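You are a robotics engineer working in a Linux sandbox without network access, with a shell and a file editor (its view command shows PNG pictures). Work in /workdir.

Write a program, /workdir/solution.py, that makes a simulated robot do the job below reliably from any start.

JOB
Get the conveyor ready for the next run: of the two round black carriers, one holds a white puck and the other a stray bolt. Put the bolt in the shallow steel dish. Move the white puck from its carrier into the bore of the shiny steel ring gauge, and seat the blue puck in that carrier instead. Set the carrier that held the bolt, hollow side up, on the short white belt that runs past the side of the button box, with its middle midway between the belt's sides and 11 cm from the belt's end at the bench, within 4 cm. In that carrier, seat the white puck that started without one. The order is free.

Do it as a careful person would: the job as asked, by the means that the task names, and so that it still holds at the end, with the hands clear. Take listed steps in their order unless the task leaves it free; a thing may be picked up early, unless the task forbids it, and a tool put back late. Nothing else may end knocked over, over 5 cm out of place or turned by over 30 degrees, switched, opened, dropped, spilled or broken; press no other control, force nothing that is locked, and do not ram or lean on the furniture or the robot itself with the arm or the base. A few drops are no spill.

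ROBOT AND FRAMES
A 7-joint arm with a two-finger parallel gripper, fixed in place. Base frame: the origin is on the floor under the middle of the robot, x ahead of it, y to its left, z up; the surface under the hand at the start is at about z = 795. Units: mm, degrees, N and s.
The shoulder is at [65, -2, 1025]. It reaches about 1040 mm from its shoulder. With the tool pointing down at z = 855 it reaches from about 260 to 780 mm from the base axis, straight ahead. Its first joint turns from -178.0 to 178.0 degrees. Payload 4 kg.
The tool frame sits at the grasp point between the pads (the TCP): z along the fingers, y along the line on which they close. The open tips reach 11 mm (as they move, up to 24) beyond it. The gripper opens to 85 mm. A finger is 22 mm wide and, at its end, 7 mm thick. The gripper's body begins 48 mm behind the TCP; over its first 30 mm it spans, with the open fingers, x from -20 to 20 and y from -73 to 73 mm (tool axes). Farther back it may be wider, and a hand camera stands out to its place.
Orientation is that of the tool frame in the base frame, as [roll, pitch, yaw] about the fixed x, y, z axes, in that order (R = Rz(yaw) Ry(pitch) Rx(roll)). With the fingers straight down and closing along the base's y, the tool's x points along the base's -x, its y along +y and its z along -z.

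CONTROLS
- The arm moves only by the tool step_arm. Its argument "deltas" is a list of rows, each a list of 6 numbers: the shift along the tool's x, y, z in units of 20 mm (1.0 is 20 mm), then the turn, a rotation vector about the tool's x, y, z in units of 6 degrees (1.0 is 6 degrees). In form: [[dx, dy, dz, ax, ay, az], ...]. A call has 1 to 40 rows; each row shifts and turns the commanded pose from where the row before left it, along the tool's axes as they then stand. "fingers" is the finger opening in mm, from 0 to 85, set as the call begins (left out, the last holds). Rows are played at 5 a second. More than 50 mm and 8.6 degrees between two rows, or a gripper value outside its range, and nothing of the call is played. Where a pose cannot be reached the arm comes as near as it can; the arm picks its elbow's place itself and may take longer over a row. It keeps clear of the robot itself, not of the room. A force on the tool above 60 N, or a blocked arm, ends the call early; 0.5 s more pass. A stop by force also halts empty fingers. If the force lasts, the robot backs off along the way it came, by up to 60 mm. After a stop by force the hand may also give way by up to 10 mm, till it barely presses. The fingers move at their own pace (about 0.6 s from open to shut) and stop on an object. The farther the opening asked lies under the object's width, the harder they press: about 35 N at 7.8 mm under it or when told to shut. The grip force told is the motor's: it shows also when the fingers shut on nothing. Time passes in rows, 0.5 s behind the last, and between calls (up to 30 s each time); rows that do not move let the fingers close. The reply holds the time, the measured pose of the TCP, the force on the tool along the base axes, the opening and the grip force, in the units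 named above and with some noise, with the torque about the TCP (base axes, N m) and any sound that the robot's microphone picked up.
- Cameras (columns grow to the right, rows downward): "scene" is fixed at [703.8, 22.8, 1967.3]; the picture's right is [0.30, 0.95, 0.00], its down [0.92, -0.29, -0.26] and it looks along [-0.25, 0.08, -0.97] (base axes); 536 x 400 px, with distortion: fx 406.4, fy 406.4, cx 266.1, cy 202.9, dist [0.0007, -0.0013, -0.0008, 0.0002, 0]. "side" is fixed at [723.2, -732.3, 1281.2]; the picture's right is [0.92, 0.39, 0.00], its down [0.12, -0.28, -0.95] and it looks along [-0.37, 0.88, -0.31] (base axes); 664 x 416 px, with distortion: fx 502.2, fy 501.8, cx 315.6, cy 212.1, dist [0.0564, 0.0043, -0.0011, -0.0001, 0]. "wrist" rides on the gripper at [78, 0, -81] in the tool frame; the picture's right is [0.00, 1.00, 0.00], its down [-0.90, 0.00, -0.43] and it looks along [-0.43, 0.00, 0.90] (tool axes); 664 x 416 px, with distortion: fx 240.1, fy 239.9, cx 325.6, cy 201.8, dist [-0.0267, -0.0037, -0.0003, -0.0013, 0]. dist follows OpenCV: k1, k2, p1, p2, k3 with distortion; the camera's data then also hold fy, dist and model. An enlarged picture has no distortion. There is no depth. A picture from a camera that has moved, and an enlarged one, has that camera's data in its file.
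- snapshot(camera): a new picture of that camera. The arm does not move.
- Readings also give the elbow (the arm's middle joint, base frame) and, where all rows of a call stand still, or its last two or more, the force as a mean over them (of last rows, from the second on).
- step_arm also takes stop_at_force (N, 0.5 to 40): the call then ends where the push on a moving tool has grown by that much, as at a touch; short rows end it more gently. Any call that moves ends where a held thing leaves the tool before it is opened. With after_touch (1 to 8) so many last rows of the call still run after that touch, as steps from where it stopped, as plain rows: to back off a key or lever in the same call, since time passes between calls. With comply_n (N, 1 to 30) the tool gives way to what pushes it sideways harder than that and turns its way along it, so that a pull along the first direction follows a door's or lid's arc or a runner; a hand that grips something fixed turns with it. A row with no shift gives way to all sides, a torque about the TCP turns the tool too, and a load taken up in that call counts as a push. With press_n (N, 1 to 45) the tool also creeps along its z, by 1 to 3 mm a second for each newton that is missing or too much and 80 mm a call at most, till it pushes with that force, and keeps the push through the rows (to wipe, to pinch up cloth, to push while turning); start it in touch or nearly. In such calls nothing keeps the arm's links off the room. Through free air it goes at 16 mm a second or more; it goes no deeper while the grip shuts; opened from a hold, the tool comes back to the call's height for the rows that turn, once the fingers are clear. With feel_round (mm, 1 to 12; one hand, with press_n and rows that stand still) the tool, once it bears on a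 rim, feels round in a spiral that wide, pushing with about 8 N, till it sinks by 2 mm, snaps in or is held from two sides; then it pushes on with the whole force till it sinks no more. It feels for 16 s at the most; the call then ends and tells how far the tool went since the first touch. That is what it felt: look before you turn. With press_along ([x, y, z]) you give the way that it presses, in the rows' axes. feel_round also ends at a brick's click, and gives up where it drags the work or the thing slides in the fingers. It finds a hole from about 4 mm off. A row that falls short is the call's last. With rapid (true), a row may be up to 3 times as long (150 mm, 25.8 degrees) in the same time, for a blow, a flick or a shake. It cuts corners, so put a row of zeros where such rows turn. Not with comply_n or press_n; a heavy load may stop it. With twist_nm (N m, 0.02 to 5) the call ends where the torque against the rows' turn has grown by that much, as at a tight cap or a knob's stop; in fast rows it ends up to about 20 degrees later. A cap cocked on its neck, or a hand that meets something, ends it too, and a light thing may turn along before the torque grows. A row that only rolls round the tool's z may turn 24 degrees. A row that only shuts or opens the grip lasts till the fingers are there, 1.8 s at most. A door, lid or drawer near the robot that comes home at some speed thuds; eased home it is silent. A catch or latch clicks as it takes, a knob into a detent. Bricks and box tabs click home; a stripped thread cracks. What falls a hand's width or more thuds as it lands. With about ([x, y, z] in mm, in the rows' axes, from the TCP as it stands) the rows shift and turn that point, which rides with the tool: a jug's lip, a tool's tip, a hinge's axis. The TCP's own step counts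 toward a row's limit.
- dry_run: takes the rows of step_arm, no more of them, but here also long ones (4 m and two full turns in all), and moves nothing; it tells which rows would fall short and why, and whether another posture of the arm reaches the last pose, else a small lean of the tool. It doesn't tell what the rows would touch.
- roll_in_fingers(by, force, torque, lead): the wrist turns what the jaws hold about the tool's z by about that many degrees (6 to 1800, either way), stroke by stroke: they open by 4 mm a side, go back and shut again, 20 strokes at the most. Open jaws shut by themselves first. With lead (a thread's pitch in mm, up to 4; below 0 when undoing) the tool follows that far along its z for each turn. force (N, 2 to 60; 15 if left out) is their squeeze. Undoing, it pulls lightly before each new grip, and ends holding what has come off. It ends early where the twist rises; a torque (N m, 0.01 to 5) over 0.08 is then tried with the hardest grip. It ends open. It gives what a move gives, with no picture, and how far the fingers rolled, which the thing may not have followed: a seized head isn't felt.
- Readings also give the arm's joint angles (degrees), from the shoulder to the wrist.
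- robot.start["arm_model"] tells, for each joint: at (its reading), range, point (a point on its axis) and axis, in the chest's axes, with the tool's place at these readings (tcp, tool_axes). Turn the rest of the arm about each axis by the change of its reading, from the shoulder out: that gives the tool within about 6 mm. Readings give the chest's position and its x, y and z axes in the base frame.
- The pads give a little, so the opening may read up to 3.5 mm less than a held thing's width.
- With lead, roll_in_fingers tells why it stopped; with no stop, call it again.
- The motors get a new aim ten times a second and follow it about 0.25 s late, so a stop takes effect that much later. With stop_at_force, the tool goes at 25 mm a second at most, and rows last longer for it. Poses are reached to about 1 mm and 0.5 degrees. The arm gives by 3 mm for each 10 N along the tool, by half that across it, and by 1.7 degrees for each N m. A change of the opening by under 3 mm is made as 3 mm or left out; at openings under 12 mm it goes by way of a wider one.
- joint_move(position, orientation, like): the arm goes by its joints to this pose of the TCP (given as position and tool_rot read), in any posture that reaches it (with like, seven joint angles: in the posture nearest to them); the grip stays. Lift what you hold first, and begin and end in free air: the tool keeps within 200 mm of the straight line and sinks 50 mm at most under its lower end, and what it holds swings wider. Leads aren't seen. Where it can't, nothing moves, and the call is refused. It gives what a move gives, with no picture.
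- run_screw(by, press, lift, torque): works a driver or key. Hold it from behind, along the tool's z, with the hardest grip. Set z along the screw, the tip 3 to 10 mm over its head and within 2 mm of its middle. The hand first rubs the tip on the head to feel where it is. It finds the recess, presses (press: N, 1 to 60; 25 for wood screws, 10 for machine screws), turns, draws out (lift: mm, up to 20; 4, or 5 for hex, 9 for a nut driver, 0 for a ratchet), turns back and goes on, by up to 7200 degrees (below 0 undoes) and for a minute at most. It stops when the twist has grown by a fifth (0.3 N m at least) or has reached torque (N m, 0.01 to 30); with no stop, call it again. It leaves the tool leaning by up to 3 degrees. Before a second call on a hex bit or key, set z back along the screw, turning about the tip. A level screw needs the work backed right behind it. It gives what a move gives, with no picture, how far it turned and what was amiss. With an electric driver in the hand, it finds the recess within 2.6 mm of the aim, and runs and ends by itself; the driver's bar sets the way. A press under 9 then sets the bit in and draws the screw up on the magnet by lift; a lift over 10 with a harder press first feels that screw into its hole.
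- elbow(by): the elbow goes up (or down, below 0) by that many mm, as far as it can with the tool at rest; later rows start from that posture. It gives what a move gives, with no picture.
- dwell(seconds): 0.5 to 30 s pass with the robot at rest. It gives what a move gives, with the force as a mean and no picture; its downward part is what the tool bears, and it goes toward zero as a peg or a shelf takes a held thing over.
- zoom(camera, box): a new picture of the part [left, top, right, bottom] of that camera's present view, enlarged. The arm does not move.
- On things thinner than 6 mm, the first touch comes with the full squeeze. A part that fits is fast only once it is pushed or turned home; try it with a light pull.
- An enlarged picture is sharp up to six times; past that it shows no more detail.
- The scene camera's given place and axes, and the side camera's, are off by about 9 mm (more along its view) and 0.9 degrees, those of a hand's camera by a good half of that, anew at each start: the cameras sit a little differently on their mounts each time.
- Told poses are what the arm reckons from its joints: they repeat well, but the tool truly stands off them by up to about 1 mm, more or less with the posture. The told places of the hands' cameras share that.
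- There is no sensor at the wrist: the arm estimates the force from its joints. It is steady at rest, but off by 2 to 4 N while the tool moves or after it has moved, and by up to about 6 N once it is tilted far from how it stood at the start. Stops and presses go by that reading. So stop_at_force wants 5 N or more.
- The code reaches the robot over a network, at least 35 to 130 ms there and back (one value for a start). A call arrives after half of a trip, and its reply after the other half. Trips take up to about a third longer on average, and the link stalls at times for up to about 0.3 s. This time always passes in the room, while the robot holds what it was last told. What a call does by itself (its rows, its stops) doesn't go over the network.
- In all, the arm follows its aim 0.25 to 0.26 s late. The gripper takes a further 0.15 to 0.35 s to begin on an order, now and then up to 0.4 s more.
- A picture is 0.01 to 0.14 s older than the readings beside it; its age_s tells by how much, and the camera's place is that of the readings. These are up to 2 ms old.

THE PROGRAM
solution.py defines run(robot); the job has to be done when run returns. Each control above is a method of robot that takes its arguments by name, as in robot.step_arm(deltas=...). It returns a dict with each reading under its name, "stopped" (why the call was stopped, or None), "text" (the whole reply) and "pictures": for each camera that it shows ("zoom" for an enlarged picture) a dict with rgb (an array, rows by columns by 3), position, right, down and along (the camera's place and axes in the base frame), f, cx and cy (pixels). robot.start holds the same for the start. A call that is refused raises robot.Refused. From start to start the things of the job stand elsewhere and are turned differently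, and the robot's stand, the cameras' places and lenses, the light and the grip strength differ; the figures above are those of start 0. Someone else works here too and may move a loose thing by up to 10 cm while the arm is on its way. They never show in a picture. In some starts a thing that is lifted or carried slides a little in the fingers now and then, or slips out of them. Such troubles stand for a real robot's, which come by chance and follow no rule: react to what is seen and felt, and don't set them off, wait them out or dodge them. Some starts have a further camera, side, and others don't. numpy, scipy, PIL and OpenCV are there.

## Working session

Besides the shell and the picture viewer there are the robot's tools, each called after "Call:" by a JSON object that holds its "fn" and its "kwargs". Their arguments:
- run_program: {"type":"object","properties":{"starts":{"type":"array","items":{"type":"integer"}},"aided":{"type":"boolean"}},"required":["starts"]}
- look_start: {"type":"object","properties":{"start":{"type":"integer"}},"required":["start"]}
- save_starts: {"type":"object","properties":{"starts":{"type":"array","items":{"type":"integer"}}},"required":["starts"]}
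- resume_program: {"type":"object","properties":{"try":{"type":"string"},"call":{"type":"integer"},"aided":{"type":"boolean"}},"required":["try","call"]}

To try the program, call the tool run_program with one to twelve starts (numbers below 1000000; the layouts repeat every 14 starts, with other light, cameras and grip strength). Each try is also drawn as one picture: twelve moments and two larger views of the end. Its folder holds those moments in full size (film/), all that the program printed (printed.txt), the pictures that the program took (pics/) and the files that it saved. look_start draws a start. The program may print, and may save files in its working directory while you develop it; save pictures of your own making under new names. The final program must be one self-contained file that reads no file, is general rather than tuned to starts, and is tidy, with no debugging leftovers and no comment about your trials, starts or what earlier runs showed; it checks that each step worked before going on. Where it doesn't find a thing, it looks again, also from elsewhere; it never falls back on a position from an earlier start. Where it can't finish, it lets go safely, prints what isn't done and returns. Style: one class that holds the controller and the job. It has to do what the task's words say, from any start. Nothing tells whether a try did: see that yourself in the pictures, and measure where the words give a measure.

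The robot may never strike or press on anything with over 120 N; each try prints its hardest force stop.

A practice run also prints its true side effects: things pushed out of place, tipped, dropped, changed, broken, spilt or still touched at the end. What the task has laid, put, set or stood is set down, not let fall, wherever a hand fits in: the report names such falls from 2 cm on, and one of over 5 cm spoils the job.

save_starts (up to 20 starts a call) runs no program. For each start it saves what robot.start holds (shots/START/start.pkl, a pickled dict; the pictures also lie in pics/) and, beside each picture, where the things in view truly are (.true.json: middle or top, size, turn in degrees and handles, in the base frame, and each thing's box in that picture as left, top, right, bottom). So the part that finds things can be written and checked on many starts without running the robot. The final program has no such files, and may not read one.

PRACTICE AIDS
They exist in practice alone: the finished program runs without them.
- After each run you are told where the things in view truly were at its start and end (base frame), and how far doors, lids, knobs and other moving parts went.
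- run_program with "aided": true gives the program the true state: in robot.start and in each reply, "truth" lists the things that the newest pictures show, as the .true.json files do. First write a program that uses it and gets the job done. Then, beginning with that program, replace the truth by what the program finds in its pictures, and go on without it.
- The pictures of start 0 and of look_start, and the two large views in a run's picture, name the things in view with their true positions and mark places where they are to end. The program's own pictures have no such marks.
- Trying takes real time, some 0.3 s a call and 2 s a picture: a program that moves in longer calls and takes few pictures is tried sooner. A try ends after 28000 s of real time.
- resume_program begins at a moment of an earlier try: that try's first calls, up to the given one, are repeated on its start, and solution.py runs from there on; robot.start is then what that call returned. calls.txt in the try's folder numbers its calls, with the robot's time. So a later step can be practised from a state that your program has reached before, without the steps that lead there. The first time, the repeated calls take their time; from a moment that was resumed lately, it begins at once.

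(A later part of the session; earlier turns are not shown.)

```bash
cd /workdir && ls && cat build.sh && wc -l src/*.py && cat src/00_head.py src/10_arm.py src/20_move.py
```

```text
__pycache__
base.py
build.sh
data.py
exp_bolt.py
gather.py
mont.py
my
pic.py
pics
resume.py
runs
shots
solution.py
src
start0
summ.py
t_belt.py
t_bolt.py
t_bolt2.py
t_bolt3.py
t_bolt4.py
t_cal.py
t_det.py
t_dish.py
vis.py
cd /workdir/src; cat [0-9]*.py ${1:-dev}_tail.py > ../solution.py; cd ..; python3 -m py_compile solution.py && wc -l solution.py
   72 src/00_head.py
  174 src/10_arm.py
  121 src/20_move.py
   61 src/30_cam.py
  108 src/40_fit.py
  147 src/50_find.py
  174 src/60_look.py
  266 src/70_hand.py
  146 src/80_job.py
   64 src/dev_tail.py
    2 src/final_tail.py
   46 src/gather_tail.py
 1381 total
"""Get the conveyor ready: clear the bolt, gauge the old puck and load both carriers.

A pose is [x, y, z, heading, tilt, lean] in mm and degrees. The heading is the compass
direction of the hand's camera side, tilt swings the fingertips toward that side and lean
swings them along the line on which they close. Things are dicts with a shape and the
middle of their foot ("at").
"""
import cv2
import numpy as np
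from scipy import ndimage
from scipy.optimize import least_squares
from scipy.spatial.transform import Rotation

UP = np.array([0.0, 0.0, 1.0])

# Outer radius, height and edge rounding of the parts.
SHAPES = {
    "puck": (38.0, 19.0, 2.0),
    "carrier": (50.0, 13.0, 0.5),
    "ring": (59.6, 14.0, 0.5),
    "dish": (74.3, 32.0, 0.5),
    "bolt": (30.0, 17.0, 0.0),
}
# Their upper sides: heights at distances from their middles.
PROFILES = {
    "puck": ([38.0], [19.0]),
    "carrier": ([39.4, 39.5, 50.0], [8.0, 13.0, 13.0]),
    "ring": ([37.9, 38.0, 60.0], [0.0, 14.0, 14.0]),
    "dish": ([52.0, 75.0], [4.0, 32.0]),
}
POCKET_FLOOR = 8.0      # a carrier's floor above its foot
WALL_RADIUS = 44.0      # where a carrier's wall is pinched, from its middle
DISH_FLOOR = 4.0
BENCH_HEIGHT = 795.0
BELT_RISE = 150.0       # the belts above the bench
BELT_WIDTH = 200.0
GOAL_FROM_END = 110.0

CAMERA_IN_TOOL = np.array([78.0, 0.0, -81.0])
OPEN = 85.0
PAD_HALF_WIDTH = 11.0
THREAD_SCORE = 0.42     # the least match that counts as the bolt


class Mishap(Exception):
    """A step went wrong and may be tried again."""


class NotFound(Mishap):
    """A thing was looked for from everywhere in vain."""


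class ConveyorJob:
    """Controls the arm and does the job with it."""

    def __init__(self, robot):
        self.robot = robot
        self.reading = robot.start
        self.pose = self.measured_pose()
        model = robot.start["arm_model"]
        points = np.array(model["point"], float)
        self.shoulder = np.array([*points[0, :2], points[1, 2]]) + robot.start["chest position"]
        joints = [points[1], points[3], points[5], np.array(model["tcp"], float)]
        self.links = np.linalg.norm(np.diff(joints, axis=0), axis=1)
        self.wrist_camera = self.camera_in_tool(robot.start["pictures"]["wrist"])
        self.bench = BENCH_HEIGHT
        self.mount_error = np.zeros(6)
        self.things = {}
        self.belt = None
        self.held = None
        self.worked = False

    # ------------------------------------------------------------------ arm model

    @staticmethod
    def axes(pose):
        """The tool's axes as the columns of a matrix."""
        angles = [180 + pose[5], -pose[4], pose[3]]
        return Rotation.from_euler("xyz", angles, degrees=True).as_matrix()

    @staticmethod
    def direction(heading):
        return np.array([np.cos(np.radians(heading)), np.sin(np.radians(heading)), 0.0])

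    @staticmethod
    def shifted(pose, shift):
        return pose + np.r_[shift, 0.0, 0.0, 0.0]

    @staticmethod
    def tip_reach(opening):
        """How far the fingertips stand beyond the TCP at this opening."""
        return float(np.interp(opening, [20, 40, 60, 76, 85], [24.1, 22.5, 18.9, 14.3, 11.0]))

    def pose_with(self, in_tool, at, heading, tilt=0.0, lean=0.0):
        """The pose that puts a point of the tool at a given place."""
        pose = np.array([0.0, 0.0, 0.0, heading, tilt, lean])
        pose[:3] = at - self.axes(pose) @ in_tool
        return pose

    def measured_pose(self):
        roll, pitch, yaw = self.reading["tool_rot"]
        return np.array([*self.reading["position"], yaw, -pitch, roll % 360 - 180], float)

    def bearing(self, point):
        """The heading from the shoulder to a point."""
        x, y = (point[:3] - self.shoulder)[:2]
        return np.degrees(np.arctan2(y, x))

    def wrist_offset(self, pose):
        return pose[:3] - self.links[2] * self.axes(pose)[:, 2] - self.shoulder

    def overreach(self, pose):
        """By how many mm the wrist lies beyond a nearly straight arm."""
        return np.linalg.norm(self.wrist_offset(pose)) - (self.links[0] + self.links[1] - 8)

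    def leaned_to_reach(self, pose, pivot):
        """The pose with the hand leaned back, about a point, as far as the reach demands."""
        in_tool = (pivot - pose[:3]) @ self.axes(pose)
        outward = self.direction(self.bearing(pose) - pose[3])[:2]
        for angle in range(25):
            leaned = self.pose_with(in_tool, pivot, pose[3], *(pose[4:] + angle * outward))
            if self.overreach(self.shifted(leaned, 12 * UP)) < 0:
                break
        return leaned

    def posture(self, pose):
        """The elbow-up joint angles for a pose."""
        upper, fore, _ = self.links
        wrist = self.wrist_offset(pose)
        span = np.clip(np.linalg.norm(wrist), upper - fore + 1, upper + fore - 0.1)
        pan = np.arctan2(wrist[1], wrist[0])
        lift = (np.arctan2(np.hypot(*wrist[:2]), wrist[2])
                - np.arccos((upper ** 2 + span ** 2 - fore ** 2) / (2 * upper * span)))
        bend = np.arccos((span ** 2 - upper ** 2 - fore ** 2) / (2 * upper * fore))
        forearm = Rotation.from_euler("ZY", [pan, lift + bend]).as_matrix()
        hand = forearm.T @ self.axes(pose) * [-1, -1, 1]
        twist = np.arctan2(hand[1, 2], hand[0, 2])
        flex = np.arccos(np.clip(hand[2, 2], -1, 1))
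        roll = np.arctan2(hand[2, 1], -hand[2, 0])
        return np.degrees([pan, lift, 0.0, bend, -twist, flex, -roll])

    def tool_place(self, joints):
        """Position and axes of the tool at these joint angles."""
        turn = np.radians(joints)
        upper = Rotation.from_euler("ZY", turn[:2])
        fore = upper * Rotation.from_euler("ZY", [-turn[2], turn[3]])
        hand = fore * Rotation.from_euler("ZYZ", [-turn[4], turn[5], np.pi - turn[6]])
        reach = sum(length * link.apply(UP) for length, link in zip(self.links, (upper, fore, hand)))
        return self.shoulder + reach, hand.as_matrix()

    def strain(self, pose):
        """0 for a comfortable pose, growing (about a unit a degree) toward the joints' ends."""
        _, _, _, bend, twist, flex, roll = self.posture(pose)
        excess = [self.overreach(pose), bend - 136, abs(twist) - 80, 22 - flex, flex - 108,
                  abs(roll) - 155]
        return float(np.maximum(excess, 0).sum())

    # ------------------------------------------------------------------ clearance

    def hand_spheres(self, opening):
        """Spheres [x, y, z, radius] in the tool frame that cover the hand and its load."""
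        tip, half = self.tip_reach(opening), opening / 2
        spheres = [[0, 0, -72, 30], [0, 0, -110, 42], [0, 0, -170, 48], [0, 0, -240, 48],
                   [0, 0, -310, 55], [87, 0, -96, 22], [-42, 0, -97, 24]]
        for side in (-1, 1):
            spheres += [[65, side * 28, -145, 22], [0, side * (45 + half / 3), -80, 15]]
            for x in (-8, 8):
                spheres += [[x, side * (half + 4), tip - 4, 4], [x, side * (half + 6), tip - 20, 6],
                            [x, side * (half + 18), tip - 48, 11]]
        if self.held:
            radius = SHAPES[self.held["shape"]][0]
            rim = self.held["at"] + radius * self.spokes(self.held["up"], 8)
            spheres += [[*point, 2] for point in rim]
        return np.array(spheres, float)

    def clearance(self, position, axes, spheres, ignore=(), bench=False):
        """The least distance from the hand to the things, the conveyor and, if asked, the bench."""
        points = position + spheres[:, :3] @ axes.T
        gaps = [points[:, 2] - self.bench if bench else np.full(len(points), 500.0)]

        def add(*outside):
            outside = np.array(outside)
            gaps.append(np.linalg.norm(np.maximum(outside, 0), axis=0) + np.minimum(outside.max(0), 0))

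        for name, thing in self.things.items():
            if name not in ignore:
                radius, height, _ = SHAPES[thing["shape"]]
                add(np.linalg.norm((points - thing["at"])[:, :2], axis=1) - radius,
                    points[:, 2] - thing["at"][2] - height)
        if self.belt and "conveyor" not in ignore:
            along, across, above = self.belt_coordinates(points).T
            add(-8 - along, -150 - across, above)                     # both belts
            add(-50 - along, 350 - across, above - 5)                 # the long belt's motor
            add(-45 - along, across + 220, above + 40)                # the button box
            add(160 - along, np.abs(across - 125) - 25, above - 45)   # the guide rail
        return float((np.min(gaps, axis=0) - spheres[:, 3]).min())

    def belt_coordinates(self, points):
        """Along the short belt from its end, to the left of its middle, and above it."""
        heading = self.belt["heading"]
        frame = np.column_stack([self.direction(heading), self.direction(heading + 90), UP])
        return (points - self.belt["end"]) @ frame

    def on_conveyor(self, points):
        if not self.belt:
            return np.zeros(points.shape[:-1], bool)
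        place = self.belt_coordinates(points)
        return (place[..., 0] > 0) & (place[..., 1] > -BELT_WIDTH / 2)

    def ground(self, points, ignore=()):
        """The height of the bench, the belts or the things on them at these places."""
        heights = self.bench + BELT_RISE * self.on_conveyor(points)
        for name, thing in self.things.items():
            if name not in ignore and thing["shape"] in PROFILES and not thing.get("lost"):
                distance = np.linalg.norm((points - thing["at"])[..., :2], axis=-1)
                top = np.interp(distance, *PROFILES[thing["shape"]], right=-np.inf)
                heights = np.maximum(heights, thing["at"][2] + top)
        return heights

    def resting_plane(self, at, offsets, ignore=()):
        """Height and slope at which a thing lies whose underside covers these offsets from `at`."""
        slopes = np.mgrid[-30:31, -30:31].reshape(2, -1).T / 50
        levels = (self.ground(at + offsets, ignore) - slopes @ offsets[:, :2].T).max(axis=1)
        best = np.argmin(levels + np.linalg.norm(slopes, axis=1))
        return levels[best], np.r_[slopes[best], 0.0]

    def neighbours(self, at, gap):
        """The names of the things that come within `gap` of a place."""
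        return [name for name, thing in self.things.items()
                if np.linalg.norm((thing["at"] - at)[:2]) < SHAPES[thing["shape"]][0] + gap]

    def pose_cost(self, poses, opening, ignore=()):
        """0 where all these poses are comfortable and roomy."""
        spheres = self.hand_spheres(opening)
        room = min(self.clearance(pose[:3], self.axes(pose), spheres, ignore) for pose in poses)
        return max(map(self.strain, poses)) + max(0, 20 - room) * 0.4 + max(0, 5 - room) * 6

    def best_heading(self, poses_for, opening, ignore=(), headings=None):
        """The heading whose poses cost least; of equal ones, the one that turns the wrist least."""
        def cost(heading):
            poses = poses_for(heading)
            roll = self.posture(poses[0])[6]
            return (self.pose_cost(poses, opening, ignore) + 0.01 * abs(roll)
                    + 0.005 * abs(roll - self.reading["joint angles"][6]))
        return min(range(-180, 180, 10) if headings is None else headings, key=cost)

    # ------------------------------------------------------------------ motion

    def note(self, reading):
        """Take in a reply; raise if what the hand held is gone."""
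        self.reading = reading
        if self.held and reading["grasp_force"] < 8:
            self.reading = self.robot.dwell(seconds=0.5)
        if self.held and self.reading["gripper_width"] < self.held["width"] - 5:
            self.lose_load()

    def move(self, goal, speed=120.0, touch=None, slack=6.0):
        """Move in a straight line. With touch (N), stop on contact and tell whether there was one."""
        start = self.pose
        change = goal - start
        change[3] = (change[3] + 180) % 360 - 180
        length = np.linalg.norm(change[:3])
        count = int(np.clip(np.ceil(max(5 * length / speed, np.abs(change[3:]).sum() / 5)), 1, 40))
        fractions = np.linspace(0, 1, count + 1)
        if not touch:
            fractions = (fractions + (1 - np.cos(np.pi * fractions)) / 2) / 2
        path = start + np.outer(fractions, change)
        rows = []
        for a, b in zip(path, path[1:]):
            turn = Rotation.from_matrix(self.axes(a).T @ self.axes(b)).as_rotvec(degrees=True)
            rows.append(np.r_[self.axes(a).T @ (b - a)[:3] / 20, turn / 6].tolist())
        options = {"stop_at_force": touch} if touch else {}
        reading = self.reading = self.robot.step_arm(deltas=rows, **options)
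        stopped, measured = reading["stopped"], self.measured_pose()
        touched = bool(touch and stopped and "as much as was asked" in stopped)
        failed = not touched and (stopped or "out of reach" in reading["text"])
        reached = start + change * ((measured - start)[:3] @ change[:3]) / max(length, 1e-6) ** 2
        self.pose = measured if failed else reached if touched else path[-1]
        self.note(reading)
        lag = np.linalg.norm((measured - self.pose)[:3])
        if touch and not (failed or touched) and lag > 2.5:
            self.move(reached)
            return True
        if failed or lag > slack:
            raise Mishap(f"the arm did not get there ({stopped or 'held back or out of reach'})")
        return touched

    def rise(self, height):
        """Go straight up into free air, and take the arm's pose as it then is."""
        self.move(self.raised(self.pose, self.pose[2] + height), speed=60, slack=np.inf)
        self.pose = self.measured_pose()

    def lower(self, pose):
        """Go down till something is touched, slowly near the pose where that is due."""
        return (self.move(self.shifted(pose, 7 * UP), speed=25, touch=8)
                or self.move(self.shifted(pose, -7 * UP), speed=8, touch=6))

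    def press(self, force, **options):
        """Push straight down with this force from where the hand touches."""
        down = -UP @ self.axes(self.pose)
        self.reading = self.robot.step_arm(deltas=[[0.0] * 6] * 6, press_n=force,
                                           press_along=down.tolist(), **options)
        self.pose = self.measured_pose()
        self.note(self.reading)

    def swing(self, goal):
        """Go by the joints to a pose in free air, ending with the elbow up."""
        x, y, z, heading, tilt, lean = map(float, goal)
        orientation = [lean % 360 - 180, -tilt, (heading + 180) % 360 - 180]
        self.reading = self.robot.joint_move(position=[x, y, z], orientation=orientation,
                                             like=self.posture(goal).tolist())
        measured = self.measured_pose()
        astray = self.reading["stopped"] or np.linalg.norm((measured - goal)[:3]) > 5
        self.pose = measured if astray else goal
        self.note(self.reading)
        if astray:
            raise Mishap(f"the arm did not get there ({self.reading['stopped']})")

    def raised(self, pose, height):
        """The pose lifted to at least this height, drawn in as far as the reach demands."""
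        pose = self.shifted(pose, UP * max(0.0, height - pose[2]))
        while self.overreach(pose) > 0 and np.linalg.norm((pose[:3] - self.shoulder)[:2]) > 300:
            pose = self.shifted(pose, -5 * self.direction(self.bearing(pose)))
        return pose

    def travel(self, goal):
        """Go to a pose over everything on the way, no higher than it takes."""
        spheres = self.hand_spheres(self.reading["gripper_width"])
        heights = (0, 70, 90, 115, 150, 210, 250, 300)
        rises = [(leave, arrive) for leave in heights for arrive in heights]
        for leave, arrive in sorted(rises, key=sum):
            first = self.raised(self.pose, self.bench + leave) if leave else self.pose
            last = self.raised(goal, self.bench + arrive)
            if all(self.clearance(*self.tool_place(joints), spheres, bench=True) > 18
                   for joints in np.linspace(self.posture(first), self.posture(last), 16)):
                break
        if np.abs(first - self.pose).max() > 0.1:
            self.move(first)
        self.swing(last)
        if np.abs(goal - last).max() > 0.1:
            self.move(goal)

    def carry(self, goal):
        """Travel with any load kept low: it changes level just in front of the conveyor."""
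        ends = [(pose, pose[:3] + self.axes(pose) @ self.held["at"])
                for pose in (self.pose, goal) if self.held]
        high = [(pose, load) for pose, load in ends if self.on_conveyor(load)]
        if len(high) != 1:
            return self.travel(goal)
        pose, load = high[0]
        back = (self.belt_coordinates(load)[0] + 100) * self.direction(self.belt["heading"])
        upper = lower = self.shifted(pose, -back)
        spheres = self.hand_spheres(self.held["width"])
        while self.clearance(lower[:3] - 10 * UP, self.axes(lower), spheres, bench=True) > 28:
            lower = self.shifted(lower, -10 * UP)
        if pose is goal:
            self.travel(lower)
            self.move(upper)
            self.move(goal)
        else:
            self.move(upper)
            self.move(lower)
            self.travel(goal)

    def set_fingers(self, opening):
        self.note(self.robot.step_arm(deltas=[[0.0] * 6], fingers=float(opening)))
```

```bash
cd /workdir && cat src/30_cam.py src/40_fit.py
```

```text
    # ------------------------------------------------------------------ camera

    @staticmethod
    def spokes(up, count):
        """Unit vectors evenly spread round an axis."""
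        first = np.cross(up, [0.0, 1.0, 0.0] if abs(up[1]) < 0.9 else UP)
        first /= np.linalg.norm(first)
        angles = np.arange(count) * 2 * np.pi / count
        return np.outer(np.cos(angles), first) + np.outer(np.sin(angles), np.cross(up, first))

    def camera_in_tool(self, picture):
        """The data of a wrist picture just taken, with place and axes in the tool frame."""
        pose = self.measured_pose()
        camera = {key: picture[key] for key in ("f", "fy", "cx", "cy", "dist") if key in picture}
        camera.update({key: picture[key] @ self.axes(pose) for key in ("right", "down", "along")})
        return dict(camera, position=(picture["position"] - pose[:3]) @ self.axes(pose),
                    size=picture["rgb"].shape[:2])

    def camera(self, picture, mount_error=None):
        """A wrist picture's true viewpoint and axes (columns: right, down, along)."""
        error = self.mount_error if mount_error is None else mount_error
        told = np.column_stack([picture["right"], picture["down"], picture["along"]])
        turn = Rotation.from_rotvec(error[3:], degrees=True).as_matrix()
        return picture["position"] + told @ error[:3], told @ turn

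    def project(self, picture, points):
        """Pixel columns and rows of points; far outside the picture for those out of view."""
        origin, axes = self.camera(picture)
        local = (points - origin) @ axes
        depth = np.maximum(local[..., 2], 1e-3)
        x, y = np.clip(local[..., 0] / depth, -2, 2), np.clip(local[..., 1] / depth, -2, 2)
        k1, k2, p1, p2, k3 = picture.get("dist", np.zeros(5))
        r2 = x * x + y * y
        gain = 1 + r2 * (k1 + r2 * (k2 + r2 * k3))
        x, y = (x * gain + 2 * p1 * x * y + p2 * (r2 + 2 * x * x),
                y * gain + 2 * p2 * x * y + p1 * (r2 + 2 * y * y))
        return picture["cx"] + picture["f"] * x, picture["cy"] + picture.get("fy", picture["f"]) * y

    def sample(self, picture, points):
        """The picture's colours at a grid of points; NaN out of view."""
        columns, rows = self.project(picture, points)
        return cv2.remap(picture["rgb"].astype(np.float32), columns.astype(np.float32),
                         rows.astype(np.float32), cv2.INTER_LINEAR, borderValue=[np.nan] * 3)

    def snapshot(self):
        return self.robot.snapshot(camera="wrist")["pictures"]["wrist"]

    def close_up(self, middle, radius):
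        """An enlarged wrist picture of a level disc."""
        pose = self.measured_pose()
        rim = middle + radius * self.spokes(UP, 24)
        columns, rows = self.project(self.wrist_camera, (rim - pose[:3]) @ self.axes(pose))
        height, width = self.wrist_camera["size"]
        left, right = np.clip([columns.min(), columns.max()], [0, 60], [width - 60, width])
        top, bottom = np.clip([rows.min(), rows.max()], [0, 60], [height - 60, height])
        box = [int(left), int(top), int(right), int(bottom)]
        return self.robot.zoom(camera="wrist", box=box)["pictures"]["zoom"]

    def look_pose(self, eye, heading, tilt):
        return self.pose_with(CAMERA_IN_TOOL, eye, heading, tilt)

    # ------------------------------------------------------------------ measuring round things

    def outline(self, picture, thing, offsets, count):
        """Points [direction, offset] about where a round thing's outline should be seen."""
        radius, height, rounding = SHAPES[thing["shape"]]
        up = thing.get("up", UP)
        spokes = self.spokes(up, count)
        view = thing["at"] + height * up + radius * spokes - self.camera(picture)[0]
        slope = np.sum(view * spokes, axis=1) / np.abs(view @ up)
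        on_top = (slope > 0) | (thing["shape"] in ("dish", "ring"))
        level = np.where(on_top, height - rounding, rounding)
        reach = radius - rounding + rounding * np.hypot(1, slope)
        points = (thing["at"] + level[:, None, None] * up
                  + (reach[:, None] + offsets)[..., None] * spokes[:, None])
        return points, on_top

    def trace(self, picture, thing, search, growth):
        """Find a round thing's outline within `search` mm of its place and `growth` mm of its size.

        Returns the rays to it in the camera's frame, and for each whether it meets the top edge.
        """
        radius = SHAPES[thing["shape"]][0]
        count, pitch = 120, max(0.1, search / 30)
        steps = int((search + growth + 1) / pitch)
        offsets = np.arange(-steps, steps + 1) * pitch
        points, on_top = self.outline(picture, thing, offsets, 3 * count)
        polar = ndimage.uniform_filter1d(np.sqrt(self.sample(picture, points)), 3, axis=0, mode="wrap")
        points, on_top = points[::3], on_top[::3]
        slope = ndimage.gaussian_filter1d(polar[::3], 2.0, axis=1, order=1, mode="nearest")
        edge = np.nan_to_num(np.linalg.norm(slope, axis=2))
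        noise = np.median(edge[edge > 0]) + 1e-3 if edge.any() else 1.0
        vote = ndimage.maximum_filter1d(edge / (edge + 6 * noise), 3, axis=1)

        angles, rows = np.arange(count) * 2 * np.pi / count, np.arange(count)
        shifts = np.arange(-search, search + 0.01, 2 * pitch)
        x, y = (grid.reshape(-1, 1) for grid in np.meshgrid(shifts, shifts))
        along, across = x * np.cos(angles) + y * np.sin(angles), y * np.cos(angles) - x * np.sin(angles)
        curves = np.concatenate([along + np.sqrt(size ** 2 - across ** 2) - radius
                                 for size in radius + np.arange(-growth, growth + 0.01, 2 * pitch)])
        curves = np.clip(np.rint(curves / pitch).astype(int) + steps, 6, 2 * steps - 6)
        best = curves[np.argmax(vote[rows, curves].sum(1))]

        window = edge[rows[:, None], best[:, None] + np.arange(-5, 6)]
        peak = best + np.argmax(window, axis=1) - 5
        before, at, after = (edge[rows, peak + k] for k in (-1, 0, 1))
        found = (at > 3.5 * noise) & (at > before) & (at > after) & (before > 0) & (after > 0)
        fraction = 0.5 * (before - after) / np.minimum(before + after - 2 * at, -1e-9)
        hits = points[rows, peak] + fraction[:, None] * (points[rows, peak + 1] - points[rows, peak])
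        origin, axes = self.camera(picture)
        return ((hits - origin) @ axes)[found], on_top[found]

    def misfit(self, picture, traced, thing, mount_error=None):
        """How far, in mm, traced rays pass outside a round thing."""
        radius, height, rounding = SHAPES[thing["shape"]]
        up = thing.get("up", UP)
        origin, axes = self.camera(picture, mount_error)
        rays = traced[0] @ axes.T
        middles = thing["at"] + np.outer(np.where(traced[1], height - rounding, rounding), up)
        rays = rays / np.abs(rays @ up)[:, None]
        radial = origin - middles + rays * ((origin - middles) @ up)[:, None]
        distance = np.linalg.norm(radial, axis=1)
        slope = np.sum(rays * radial, axis=1) / distance
        return distance - (radius - rounding + rounding * np.hypot(1, slope))

    def fit_outline(self, picture, thing, search, height_play=0.5, tilt_play=0.01):
        """A round thing's place refined from a picture, with the share of its outline that agrees.

        The plays are how uncertain its height (mm) and its tilt (degrees) are beforehand.
        """
        fitted = dict(thing, support=0.0)
        up = thing.get("up", UP)
        hinges = self.spokes(up, 4)[:2]
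        radius = SHAPES[thing["shape"]][0]
        distance = np.linalg.norm(self.camera(picture)[0] - thing["at"])
        growth = min(5.0, 0.4 + 2 * height_play * radius / distance)

        def placed(change):
            turn = Rotation.from_rotvec(change[3:] @ hinges, degrees=True)
            return dict(thing, at=thing["at"] + change[:3], up=turn.apply(up))

        def residuals(change):
            priors = [change[:3] @ up / height_play, *change[3:] / tilt_play]
            return np.r_[self.misfit(picture, traced, placed(change)) / 0.5, priors]

        change = np.zeros(5)
        for reach, grow in ((search, growth), (1.5, min(growth, 1.0)), (0.6, 0.4)):
            traced = self.trace(picture, fitted, reach, grow)
            if len(traced[0]) < 20:
                return dict(thing, support=0.0)
            change = least_squares(residuals, change, loss="soft_l1", f_scale=0.5).x
            fitted = placed(change)
        fitted["support"] = np.sum(np.abs(self.misfit(picture, traced, fitted)) < 0.4) / 120
        return fitted

    def solve_mount(self, views, thing):
        """The camera's error on its mount from (picture, traced outline) views of one thing."""
        def residuals(unknown):
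            placed = dict(thing, at=unknown[6:])
            misses = [self.misfit(picture, traced, placed, unknown[:6]) / np.sqrt(len(traced[0])) / 0.15
                      for picture, traced in views]
            return np.concatenate([*misses, unknown[:3] / 6, unknown[3:6] / 0.6,
                                   [(unknown[8] - self.bench) / 0.7]])
        unknown = least_squares(residuals, np.r_[self.mount_error, thing["at"]]).x
        placed = dict(thing, at=unknown[6:])
        worst = max(np.sqrt(np.mean(self.misfit(picture, traced, placed, unknown[:6]) ** 2))
                    for picture, traced in views)
        return unknown[:6], placed, worst
```

```bash
cd /workdir && cat src/50_find.py src/60_look.py
```

```text
    # ------------------------------------------------------------------ finding things

    def top_view(self, picture, middle, half, pitch, heading=0.0):
        """A level square round `middle` as if seen from straight above: its points and colours."""
        steps = np.arange(-half, half + 0.01, pitch)
        points = (middle + steps[:, None, None] * self.direction(heading)
                  + steps[None, :, None] * self.direction(heading + 90))
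        return points, self.sample(picture, points)

    @staticmethod
    def brightness(colours):
        return np.log(colours.mean(axis=-1) + 12)

    @staticmethod
    def blueness(colours):
        return np.log((colours[..., 2] + 12) / (colours[..., 0] + 12))

    @staticmethod
    def circle_score(field, radius, pitch, sign):
        """For each pixel, how well a circle round it runs along an edge of the field (up to 1).

        The sign is 1 for a field that rises outward, -1 for one that falls and 0 for either.
        """
        slopes = [np.nan_to_num(ndimage.gaussian_filter(field, 0.9, order=order)) / pitch
                  for order in ((1, 0), (0, 1))]
        size, angle = np.hypot(*slopes), np.arctan2(slopes[1], slopes[0])
        weight = size / (size + 0.006)
        steps = np.arange(-int(radius / pitch) - 3, int(radius / pitch) + 4) * pitch
        x, y = np.meshgrid(steps, steps, indexing="ij")
        band = np.exp(-0.5 * ((np.hypot(x, y) - radius) / 1.3) ** 2)
        turns = 1 if sign else 2
        parts = [cv2.filter2D((weight * wave(turns * angle)).astype(np.float32), -1,
                              (band * wave(turns * np.arctan2(y, x)) / band.sum()).astype(np.float32),
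                              borderType=cv2.BORDER_CONSTANT) for wave in (np.cos, np.sin)]
        return (sign or 1) * sum(parts)

    def likeness(self, picture, look, middle, half):
        """A map of how much each spot round `middle` looks like the foot of such a thing."""
        pitch = 2.0

        def edge(height, radius, sign, channel=self.brightness):
            colours = self.top_view(picture, middle + height * UP, half, pitch)[1]
            return self.circle_score(channel(colours), radius, pitch, sign)

        if look == "carrier":
            return edge(13, 50, 1)
        if look == "white":
            return edge(18, 37.5, -1)
        if look == "blue":
            return edge(12, 39, -1, self.blueness)
        if look == "ring":
            return np.minimum(edge(14, 59.5, 0), edge(14, 38.5, 0)) + 0.05
        return np.minimum(edge(32, 75, 0) + 0.2, edge(DISH_FLOOR, 52, -1))

    def band_colours(self, picture, middle, radii):
        """The median colour on each of these level circles."""
        circles = middle + np.multiply.outer(np.array(radii, float), self.spokes(UP, 48))
        colours = self.sample(picture, circles)
        colours[np.isnan(colours).all(axis=(1, 2))] = 0
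        return np.nanmedian(colours, axis=1)

    def colours_agree(self, picture, look, at):
        """Whether the colours in and round a spot are those of such a thing."""
        colours = self.band_colours(picture, at + 15 * UP, [12, 28, 45, 54, 66])
        core, inner, rim, _, outside = self.brightness(colours)
        blue = self.blueness(colours)
        if look == "carrier":
            return rim < outside - 0.35
        if look == "blue":
            return min(blue[:2]) > blue[4] + 0.3
        if look == "white":
            return min(core, inner) > outside - 0.05 and blue[1] < blue[4] + 0.2
        return rim > outside - 0.35 or look == "dish"

    def spot(self, picture, look, middle, half):
        """Likely places of such a thing's foot, level with `middle`, as (score, place), best first."""
        scores = self.likeness(picture, look, middle, half + 80)
        peaks = np.argwhere((scores == ndimage.maximum_filter(scores, 25)) & (scores > 0.62))
        found = [(float(scores[row, column]), middle + [2.0 * row - half - 80, 2.0 * column - half - 80, 0])
                 for row, column in peaks]
        return sorted(((score, at) for score, at in found
                       if np.abs(at - middle).max() <= half and self.colours_agree(picture, look, at)),
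                      key=lambda hit: -hit[0])

    def spot_belt(self, picture, middle):
        """The short belt near `middle` as (score, belt): a plain strip with two sides and an end."""
        pitch, length = 2.0, 70
        side = int(BELT_WIDTH / 2 / pitch)

        def mean_over(field, rows, columns):
            """For each pixel, the field's mean over a rectangle placed relative to it."""
            mean = ndimage.uniform_filter(field, (rows[1] - rows[0] + 1, columns[1] - columns[0] + 1),
                                          mode="constant")
            return np.roll(mean, (-(sum(rows) // 2), -(sum(columns) // 2)), (0, 1))

        best = (-1.0, None)
        for heading in np.arange(-15.0, 15.1, 1.5):
            points, colours = self.top_view(picture, middle, 480, pitch, heading)
            field = self.brightness(colours)
            ahead, left = (ndimage.gaussian_filter(field, 1.0, order=order) / pitch
                           for order in ((1, 0), (0, 1)))
            rough = np.nan_to_num(np.minimum(np.hypot(ahead, left) / 0.02, 1), nan=1.0)
            ahead, left = (np.nan_to_num(slope / (np.abs(slope) + 0.02)) for slope in (ahead, left))
            borders = [mean_over(ahead, (0, 0), (10 - side, side - 10)),
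                       mean_over(ndimage.maximum_filter1d(left, 3), (10, length), (-side, -side)),
                       mean_over(ndimage.maximum_filter1d(-left, 3), (10, length), (side, side))]
            scores = (np.min(borders, axis=0) + np.mean(borders, axis=0)) / 2
            scores -= mean_over(rough, (5, length), (6 - side, side - 6))
            spot = np.unravel_index(np.argmax(scores), scores.shape)
            if scores[spot] > best[0]:
                best = (float(scores[spot]), {"end": points[spot], "heading": heading})
        return best

    def belt_end(self, picture, belt):
        """Where the plain belt first gives way to something darker, coming from its middle."""
        points, colours = self.top_view(picture, belt["end"], 60, 1.0, belt["heading"])
        profile = np.median(self.brightness(colours), axis=1)
        rise = np.nan_to_num(ndimage.gaussian_filter1d(profile, 1.5, order=1))
        edges = np.flatnonzero((rise > 0.012) & (rise == ndimage.maximum_filter1d(rise, 7)))
        edges = edges[(edges > 45) & (edges < 95)]
        return points[edges[-1], 60] if len(edges) else belt["end"]

    def spot_bolt(self, picture, middle, half):
        """The best match for the bolt's thread near `middle` as (score, foot, heading)."""
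        points, colours = self.top_view(picture, middle + 8 * UP, half + 34, 1 / 3)
        field = self.brightness(colours)
        ribs = ndimage.gaussian_filter(field, 0.7) - ndimage.gaussian_filter(field, 1.4)
        dx, dy = np.nan_to_num(np.gradient(ribs))
        xx, xy, yy = (ndimage.gaussian_filter(part, 2.0)[::3, ::3] for part in (dx * dx, dx * dy, dy * dy))
        energy = xx + yy
        grain = np.median(energy[energy > 0]) if energy.any() else 0.0
        grooves = [(part / (energy + 3 * grain + 2e-6)).astype(np.float32) for part in (xx - yy, 2 * xy)]
        x, y = np.mgrid[-34:35, -34:35]
        best = (-1.0, middle, 0)
        for heading in range(0, 180, 2):
            ahead, twice = self.direction(heading), self.direction(2 * heading)
            along, across = np.abs(x * ahead[0] + y * ahead[1]), np.abs(y * ahead[0] - x * ahead[1])
            bar, beside, flanks = ((along <= 25) * np.clip(half_width + 0.5 - np.abs(across - offset), 0, 1)
                                   for offset, half_width in ((0, 4), (8, 2), (5, 0.6)))
            crosswise = twice[0] * grooves[0] + twice[1] * grooves[1]
            scores = cv2.filter2D(np.maximum(crosswise, 0), -1, bar / bar.sum() - beside / beside.sum())
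            scores *= 1 + cv2.filter2D(np.maximum(-crosswise, 0), -1, flanks / flanks.sum())
            scores = scores[34:-34, 34:-34]
            row, column = np.unravel_index(np.argmax(scores), scores.shape)
            if scores[row, column] > best[0]:
                best = (float(scores[row, column]), points[::3, ::3][row + 34, column + 34] - 8 * UP, heading)
        return best
    # ------------------------------------------------------------------ keeping track of things

    def bench_views(self):
        """Viewpoints over the bench as (eye, tilt): first its middle, then farther out."""
        places = [(400, 200), (400, 450), (400, -50), (520, 200), (400, -300), (400, 650), (520, -100),
                  (520, 450)]
        return [(np.array([x, y, self.bench + 470]), 14) for x, y in places]

    def conveyor_views(self):
        places = [(590, 200), (590, 380), (590, 0), (680, 250), (500, 200)]
        return [(np.array([x, y, self.bench + BELT_RISE + 335]), 30) for x, y in places]

    def view_from(self, eye, tilt):
        self.travel(self.look_pose(eye, 0.0, tilt))
        return self.snapshot()

    def survey_bench(self):
        """Find the loose things on the bench."""
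        wanted = {"bolt carrier": ("carrier", "carrier"), "dish": ("dish", "dish"),
                  "ring gauge": ("ring", "ring"), "blue puck": ("puck", "blue"),
                  "loose white puck": ("puck", "white")}
        scores = {}
        for index, view in enumerate(self.bench_views()):
            picture = self.view_from(*view)
            for name, (shape, look) in wanted.items():
                for score, at in self.spot(picture, look, np.array([*view[0][:2], self.bench]), 400):
                    if score > scores.get(name, 0) and self.may_lie(name, at):
                        scores[name] = score
                        self.things[name] = {"shape": shape, "look": look, "at": at}
            if index >= 2 and all(scores.get(name, 0) > 0.72 for name in wanted):
                return
        missing = [name for name in wanted if name not in scores]
        if missing:
            raise NotFound("cannot find the " + ", ".join(missing))

    def survey_conveyor(self):
        """Find the short belt, and the loaded carrier on the conveyor."""
        level = self.bench + BELT_RISE
        for eye, tilt in self.conveyor_views():
            picture = self.view_from(eye, tilt)
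            middle = np.array([eye[0] + 120, eye[1], level])
            if not self.belt:
                score, belt = self.spot_belt(picture, middle)
                self.belt = belt if score > 0.5 else None
            pucks = [at for _, at in self.spot(picture, "white", middle + POCKET_FLOOR * UP, 300)
                     if self.belt and self.belt_coordinates(at)[0] > 0]
            if pucks:
                break
        else:
            raise NotFound("cannot find the short belt and the loaded carrier")
        self.things["carried white puck"] = {"shape": "puck", "look": "white", "at": pucks[0]}
        self.things["belt carrier"] = {"shape": "carrier", "look": "carrier",
                                       "at": pucks[0] - POCKET_FLOOR * UP}

    def measure_belt(self):
        picture = self.view_from(self.belt["end"] + [-15, 0, 280], 24)
        score, belt = self.spot_belt(picture, self.belt["end"])
        if score > 0.4 and np.linalg.norm(belt["end"] - self.belt["end"]) < 40:
            self.belt = belt
        self.belt["end"] = self.belt_end(picture, self.belt)

    def calibrate(self):
        """Measure how the wrist camera sits, from one carrier seen in several hand poses."""
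        name = "bolt carrier"
        plan = [(-90, 30, 330, 0), (-90, 30, 200, 35), (-90, 30, 200, -35), (-90, 30, 170, 0),
                (0, 0, 200, 0), (90, 0, 200, 0), (90, 40, 180, 0)]
        views = []
        for turn, tilt, height, aside in plan:
            carrier = self.things[name]
            heading = self.bearing(carrier["at"]) + turn
            eye = (carrier["at"] + (height + 13) * UP + aside * self.direction(heading + 90)
                   + max(0, 25 - tilt) * self.direction(heading))
            pose = self.look_pose(eye, heading, tilt)
            if self.pose_cost([pose], OPEN) > 8:
                continue
            self.travel(pose)
            picture = self.close_up(carrier["at"] + 13 * UP, 75)
            seen = self.fit_outline(picture, carrier, 18, height_play=10)
            if seen["support"] < 0.8:
                self.search(name)
                raise Mishap("the carrier is not where it was")
            rays, on_top = self.trace(picture, seen, 0.6, 0.4)
            close = np.abs(self.misfit(picture, (rays, on_top), seen)) < 0.4
            views.append((picture, (rays[close], on_top[close])))
            error, carrier, worst = self.solve_mount(views, carrier)
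            if worst > 0.7:
                raise Mishap("the views of the carrier disagree")
            self.mount_error, self.things[name] = error, carrier
        if len(views) < 4:
            raise Mishap("too few views to calibrate the camera")

    def may_lie(self, name, at):
        """Whether a sighting is in the working area and is not just some other known thing."""
        if at[0] < 150 or np.linalg.norm(at[:2]) > 1000:
            return False
        look = self.things[name]["look"] if name in self.things else None
        return not any(other != name and thing["look"] == look and not thing.get("lost")
                       and np.linalg.norm((thing["at"] - at)[:2]) < 45
                       for other, thing in self.things.items())

    def sighting(self, name, half):
        """A round thing's foot as seen from here within `half` mm of its last place, or None."""
        thing, picture, hits = self.things[name], self.snapshot(), []
        for raised in (False, True):
            for height in (0, 12):
                middle = np.array([*thing["at"][:2], self.bench + raised * BELT_RISE + height])
                hits += [(score, at) for score, at in self.spot(picture, thing["look"], middle, half)
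                         if self.on_conveyor(at) == raised and self.may_lie(name, at)]
        return max(hits, key=lambda hit: hit[0])[1] if hits else None

    def scan_for_bolt(self):
        """The bolt's foot, if enlarged pictures of the bench under the camera show it."""
        pose = self.measured_pose()
        under = np.array([*(pose[:3] + self.axes(pose) @ CAMERA_IN_TOOL)[:2], self.bench])
        tiles = [75 * row * self.direction(pose[3]) + 140 * column * self.direction(pose[3] + 90)
                 for row in range(-3, 3) for column in (-1, 0, 1)]
        for tile in sorted(tiles, key=np.linalg.norm):
            score, at, _ = self.spot_bolt(self.close_up(under + tile, 62), under + tile, 75)
            if score > THREAD_SCORE:
                return at
        return None

    def search(self, name):
        """Find a thing again: from above its last place, then from all over the cell."""
        thing = self.things[name]
        high = self.on_conveyor(thing["at"])
        eye, tilt = np.array([*thing["at"][:2], self.bench + 330 + 110 * high]), 20 + 15 * high
        heading = self.best_heading(lambda heading: [self.look_pose(eye, heading, tilt)], OPEN)
        views = self.bench_views() + ([] if name == "bolt" else self.conveyor_views())
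        views.sort(key=lambda view: np.linalg.norm((view[0] - eye)[:2]))
        poses = [self.look_pose(eye, heading, tilt)] + [self.look_pose(at, 0.0, tilt) for at, tilt in views]
        for index, pose in enumerate(poses):
            self.travel(self.raised(pose, 0))
            at = self.scan_for_bolt() if name == "bolt" else self.sighting(name, 500 if index else 170)
            if at is not None:
                thing.update(at=at, up=UP, lost=False, strayed=True)
                return
        raise NotFound(f"cannot find the {name}")

    def measure(self, name, search=10.0, height_play=3.0, support=0.55):
        """Refine a round thing's place from where the hand is; tell whether it was seen there."""
        thing = self.things[name]
        radius, height, _ = SHAPES[thing["shape"]]
        picture = self.close_up(thing["at"] + height * UP, radius + search + 6)
        if thing.get("strayed") and not self.held:
            underside = np.concatenate([ring * self.spokes(UP, 36) for ring in (radius / 2, radius - 2)])
            up = UP - self.resting_plane(thing["at"], underside, [name])[1]
            thing["up"], height_play = up / np.linalg.norm(up), 8.0
        seen = self.fit_outline(picture, thing, search, height_play)
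        if seen["support"] < support or not self.colours_agree(picture, thing["look"], seen["at"]):
            return False
        thing.update(seen)
        return True

    def inspect(self, name, poses_for, opening=OPEN, ignore=(), **options):
        """Go to the first of poses_for(thing's foot, heading) and measure the thing; return the heading."""
        for _ in range(3):
            if self.things[name].get("lost"):
                self.search(name)
            at = self.things[name]["at"]
            heading = self.best_heading(lambda heading: poses_for(at, heading), opening, (name, *ignore))
            self.carry(self.raised(poses_for(at, heading)[0], 0))
            if self.measure(name, **options):
                return heading
            self.things[name]["lost"] = True
        raise NotFound(f"cannot make out the {name}")

    def look_down_on(self, name, height, **options):
        """Measure a round thing from this far straight above it."""
        def poses_for(at, heading):
            return [self.look_pose(at + height * UP, heading, self.tilt_to_reach(at))]
        self.inspect(name, poses_for, **options)
        return self.things[name]["at"]
```

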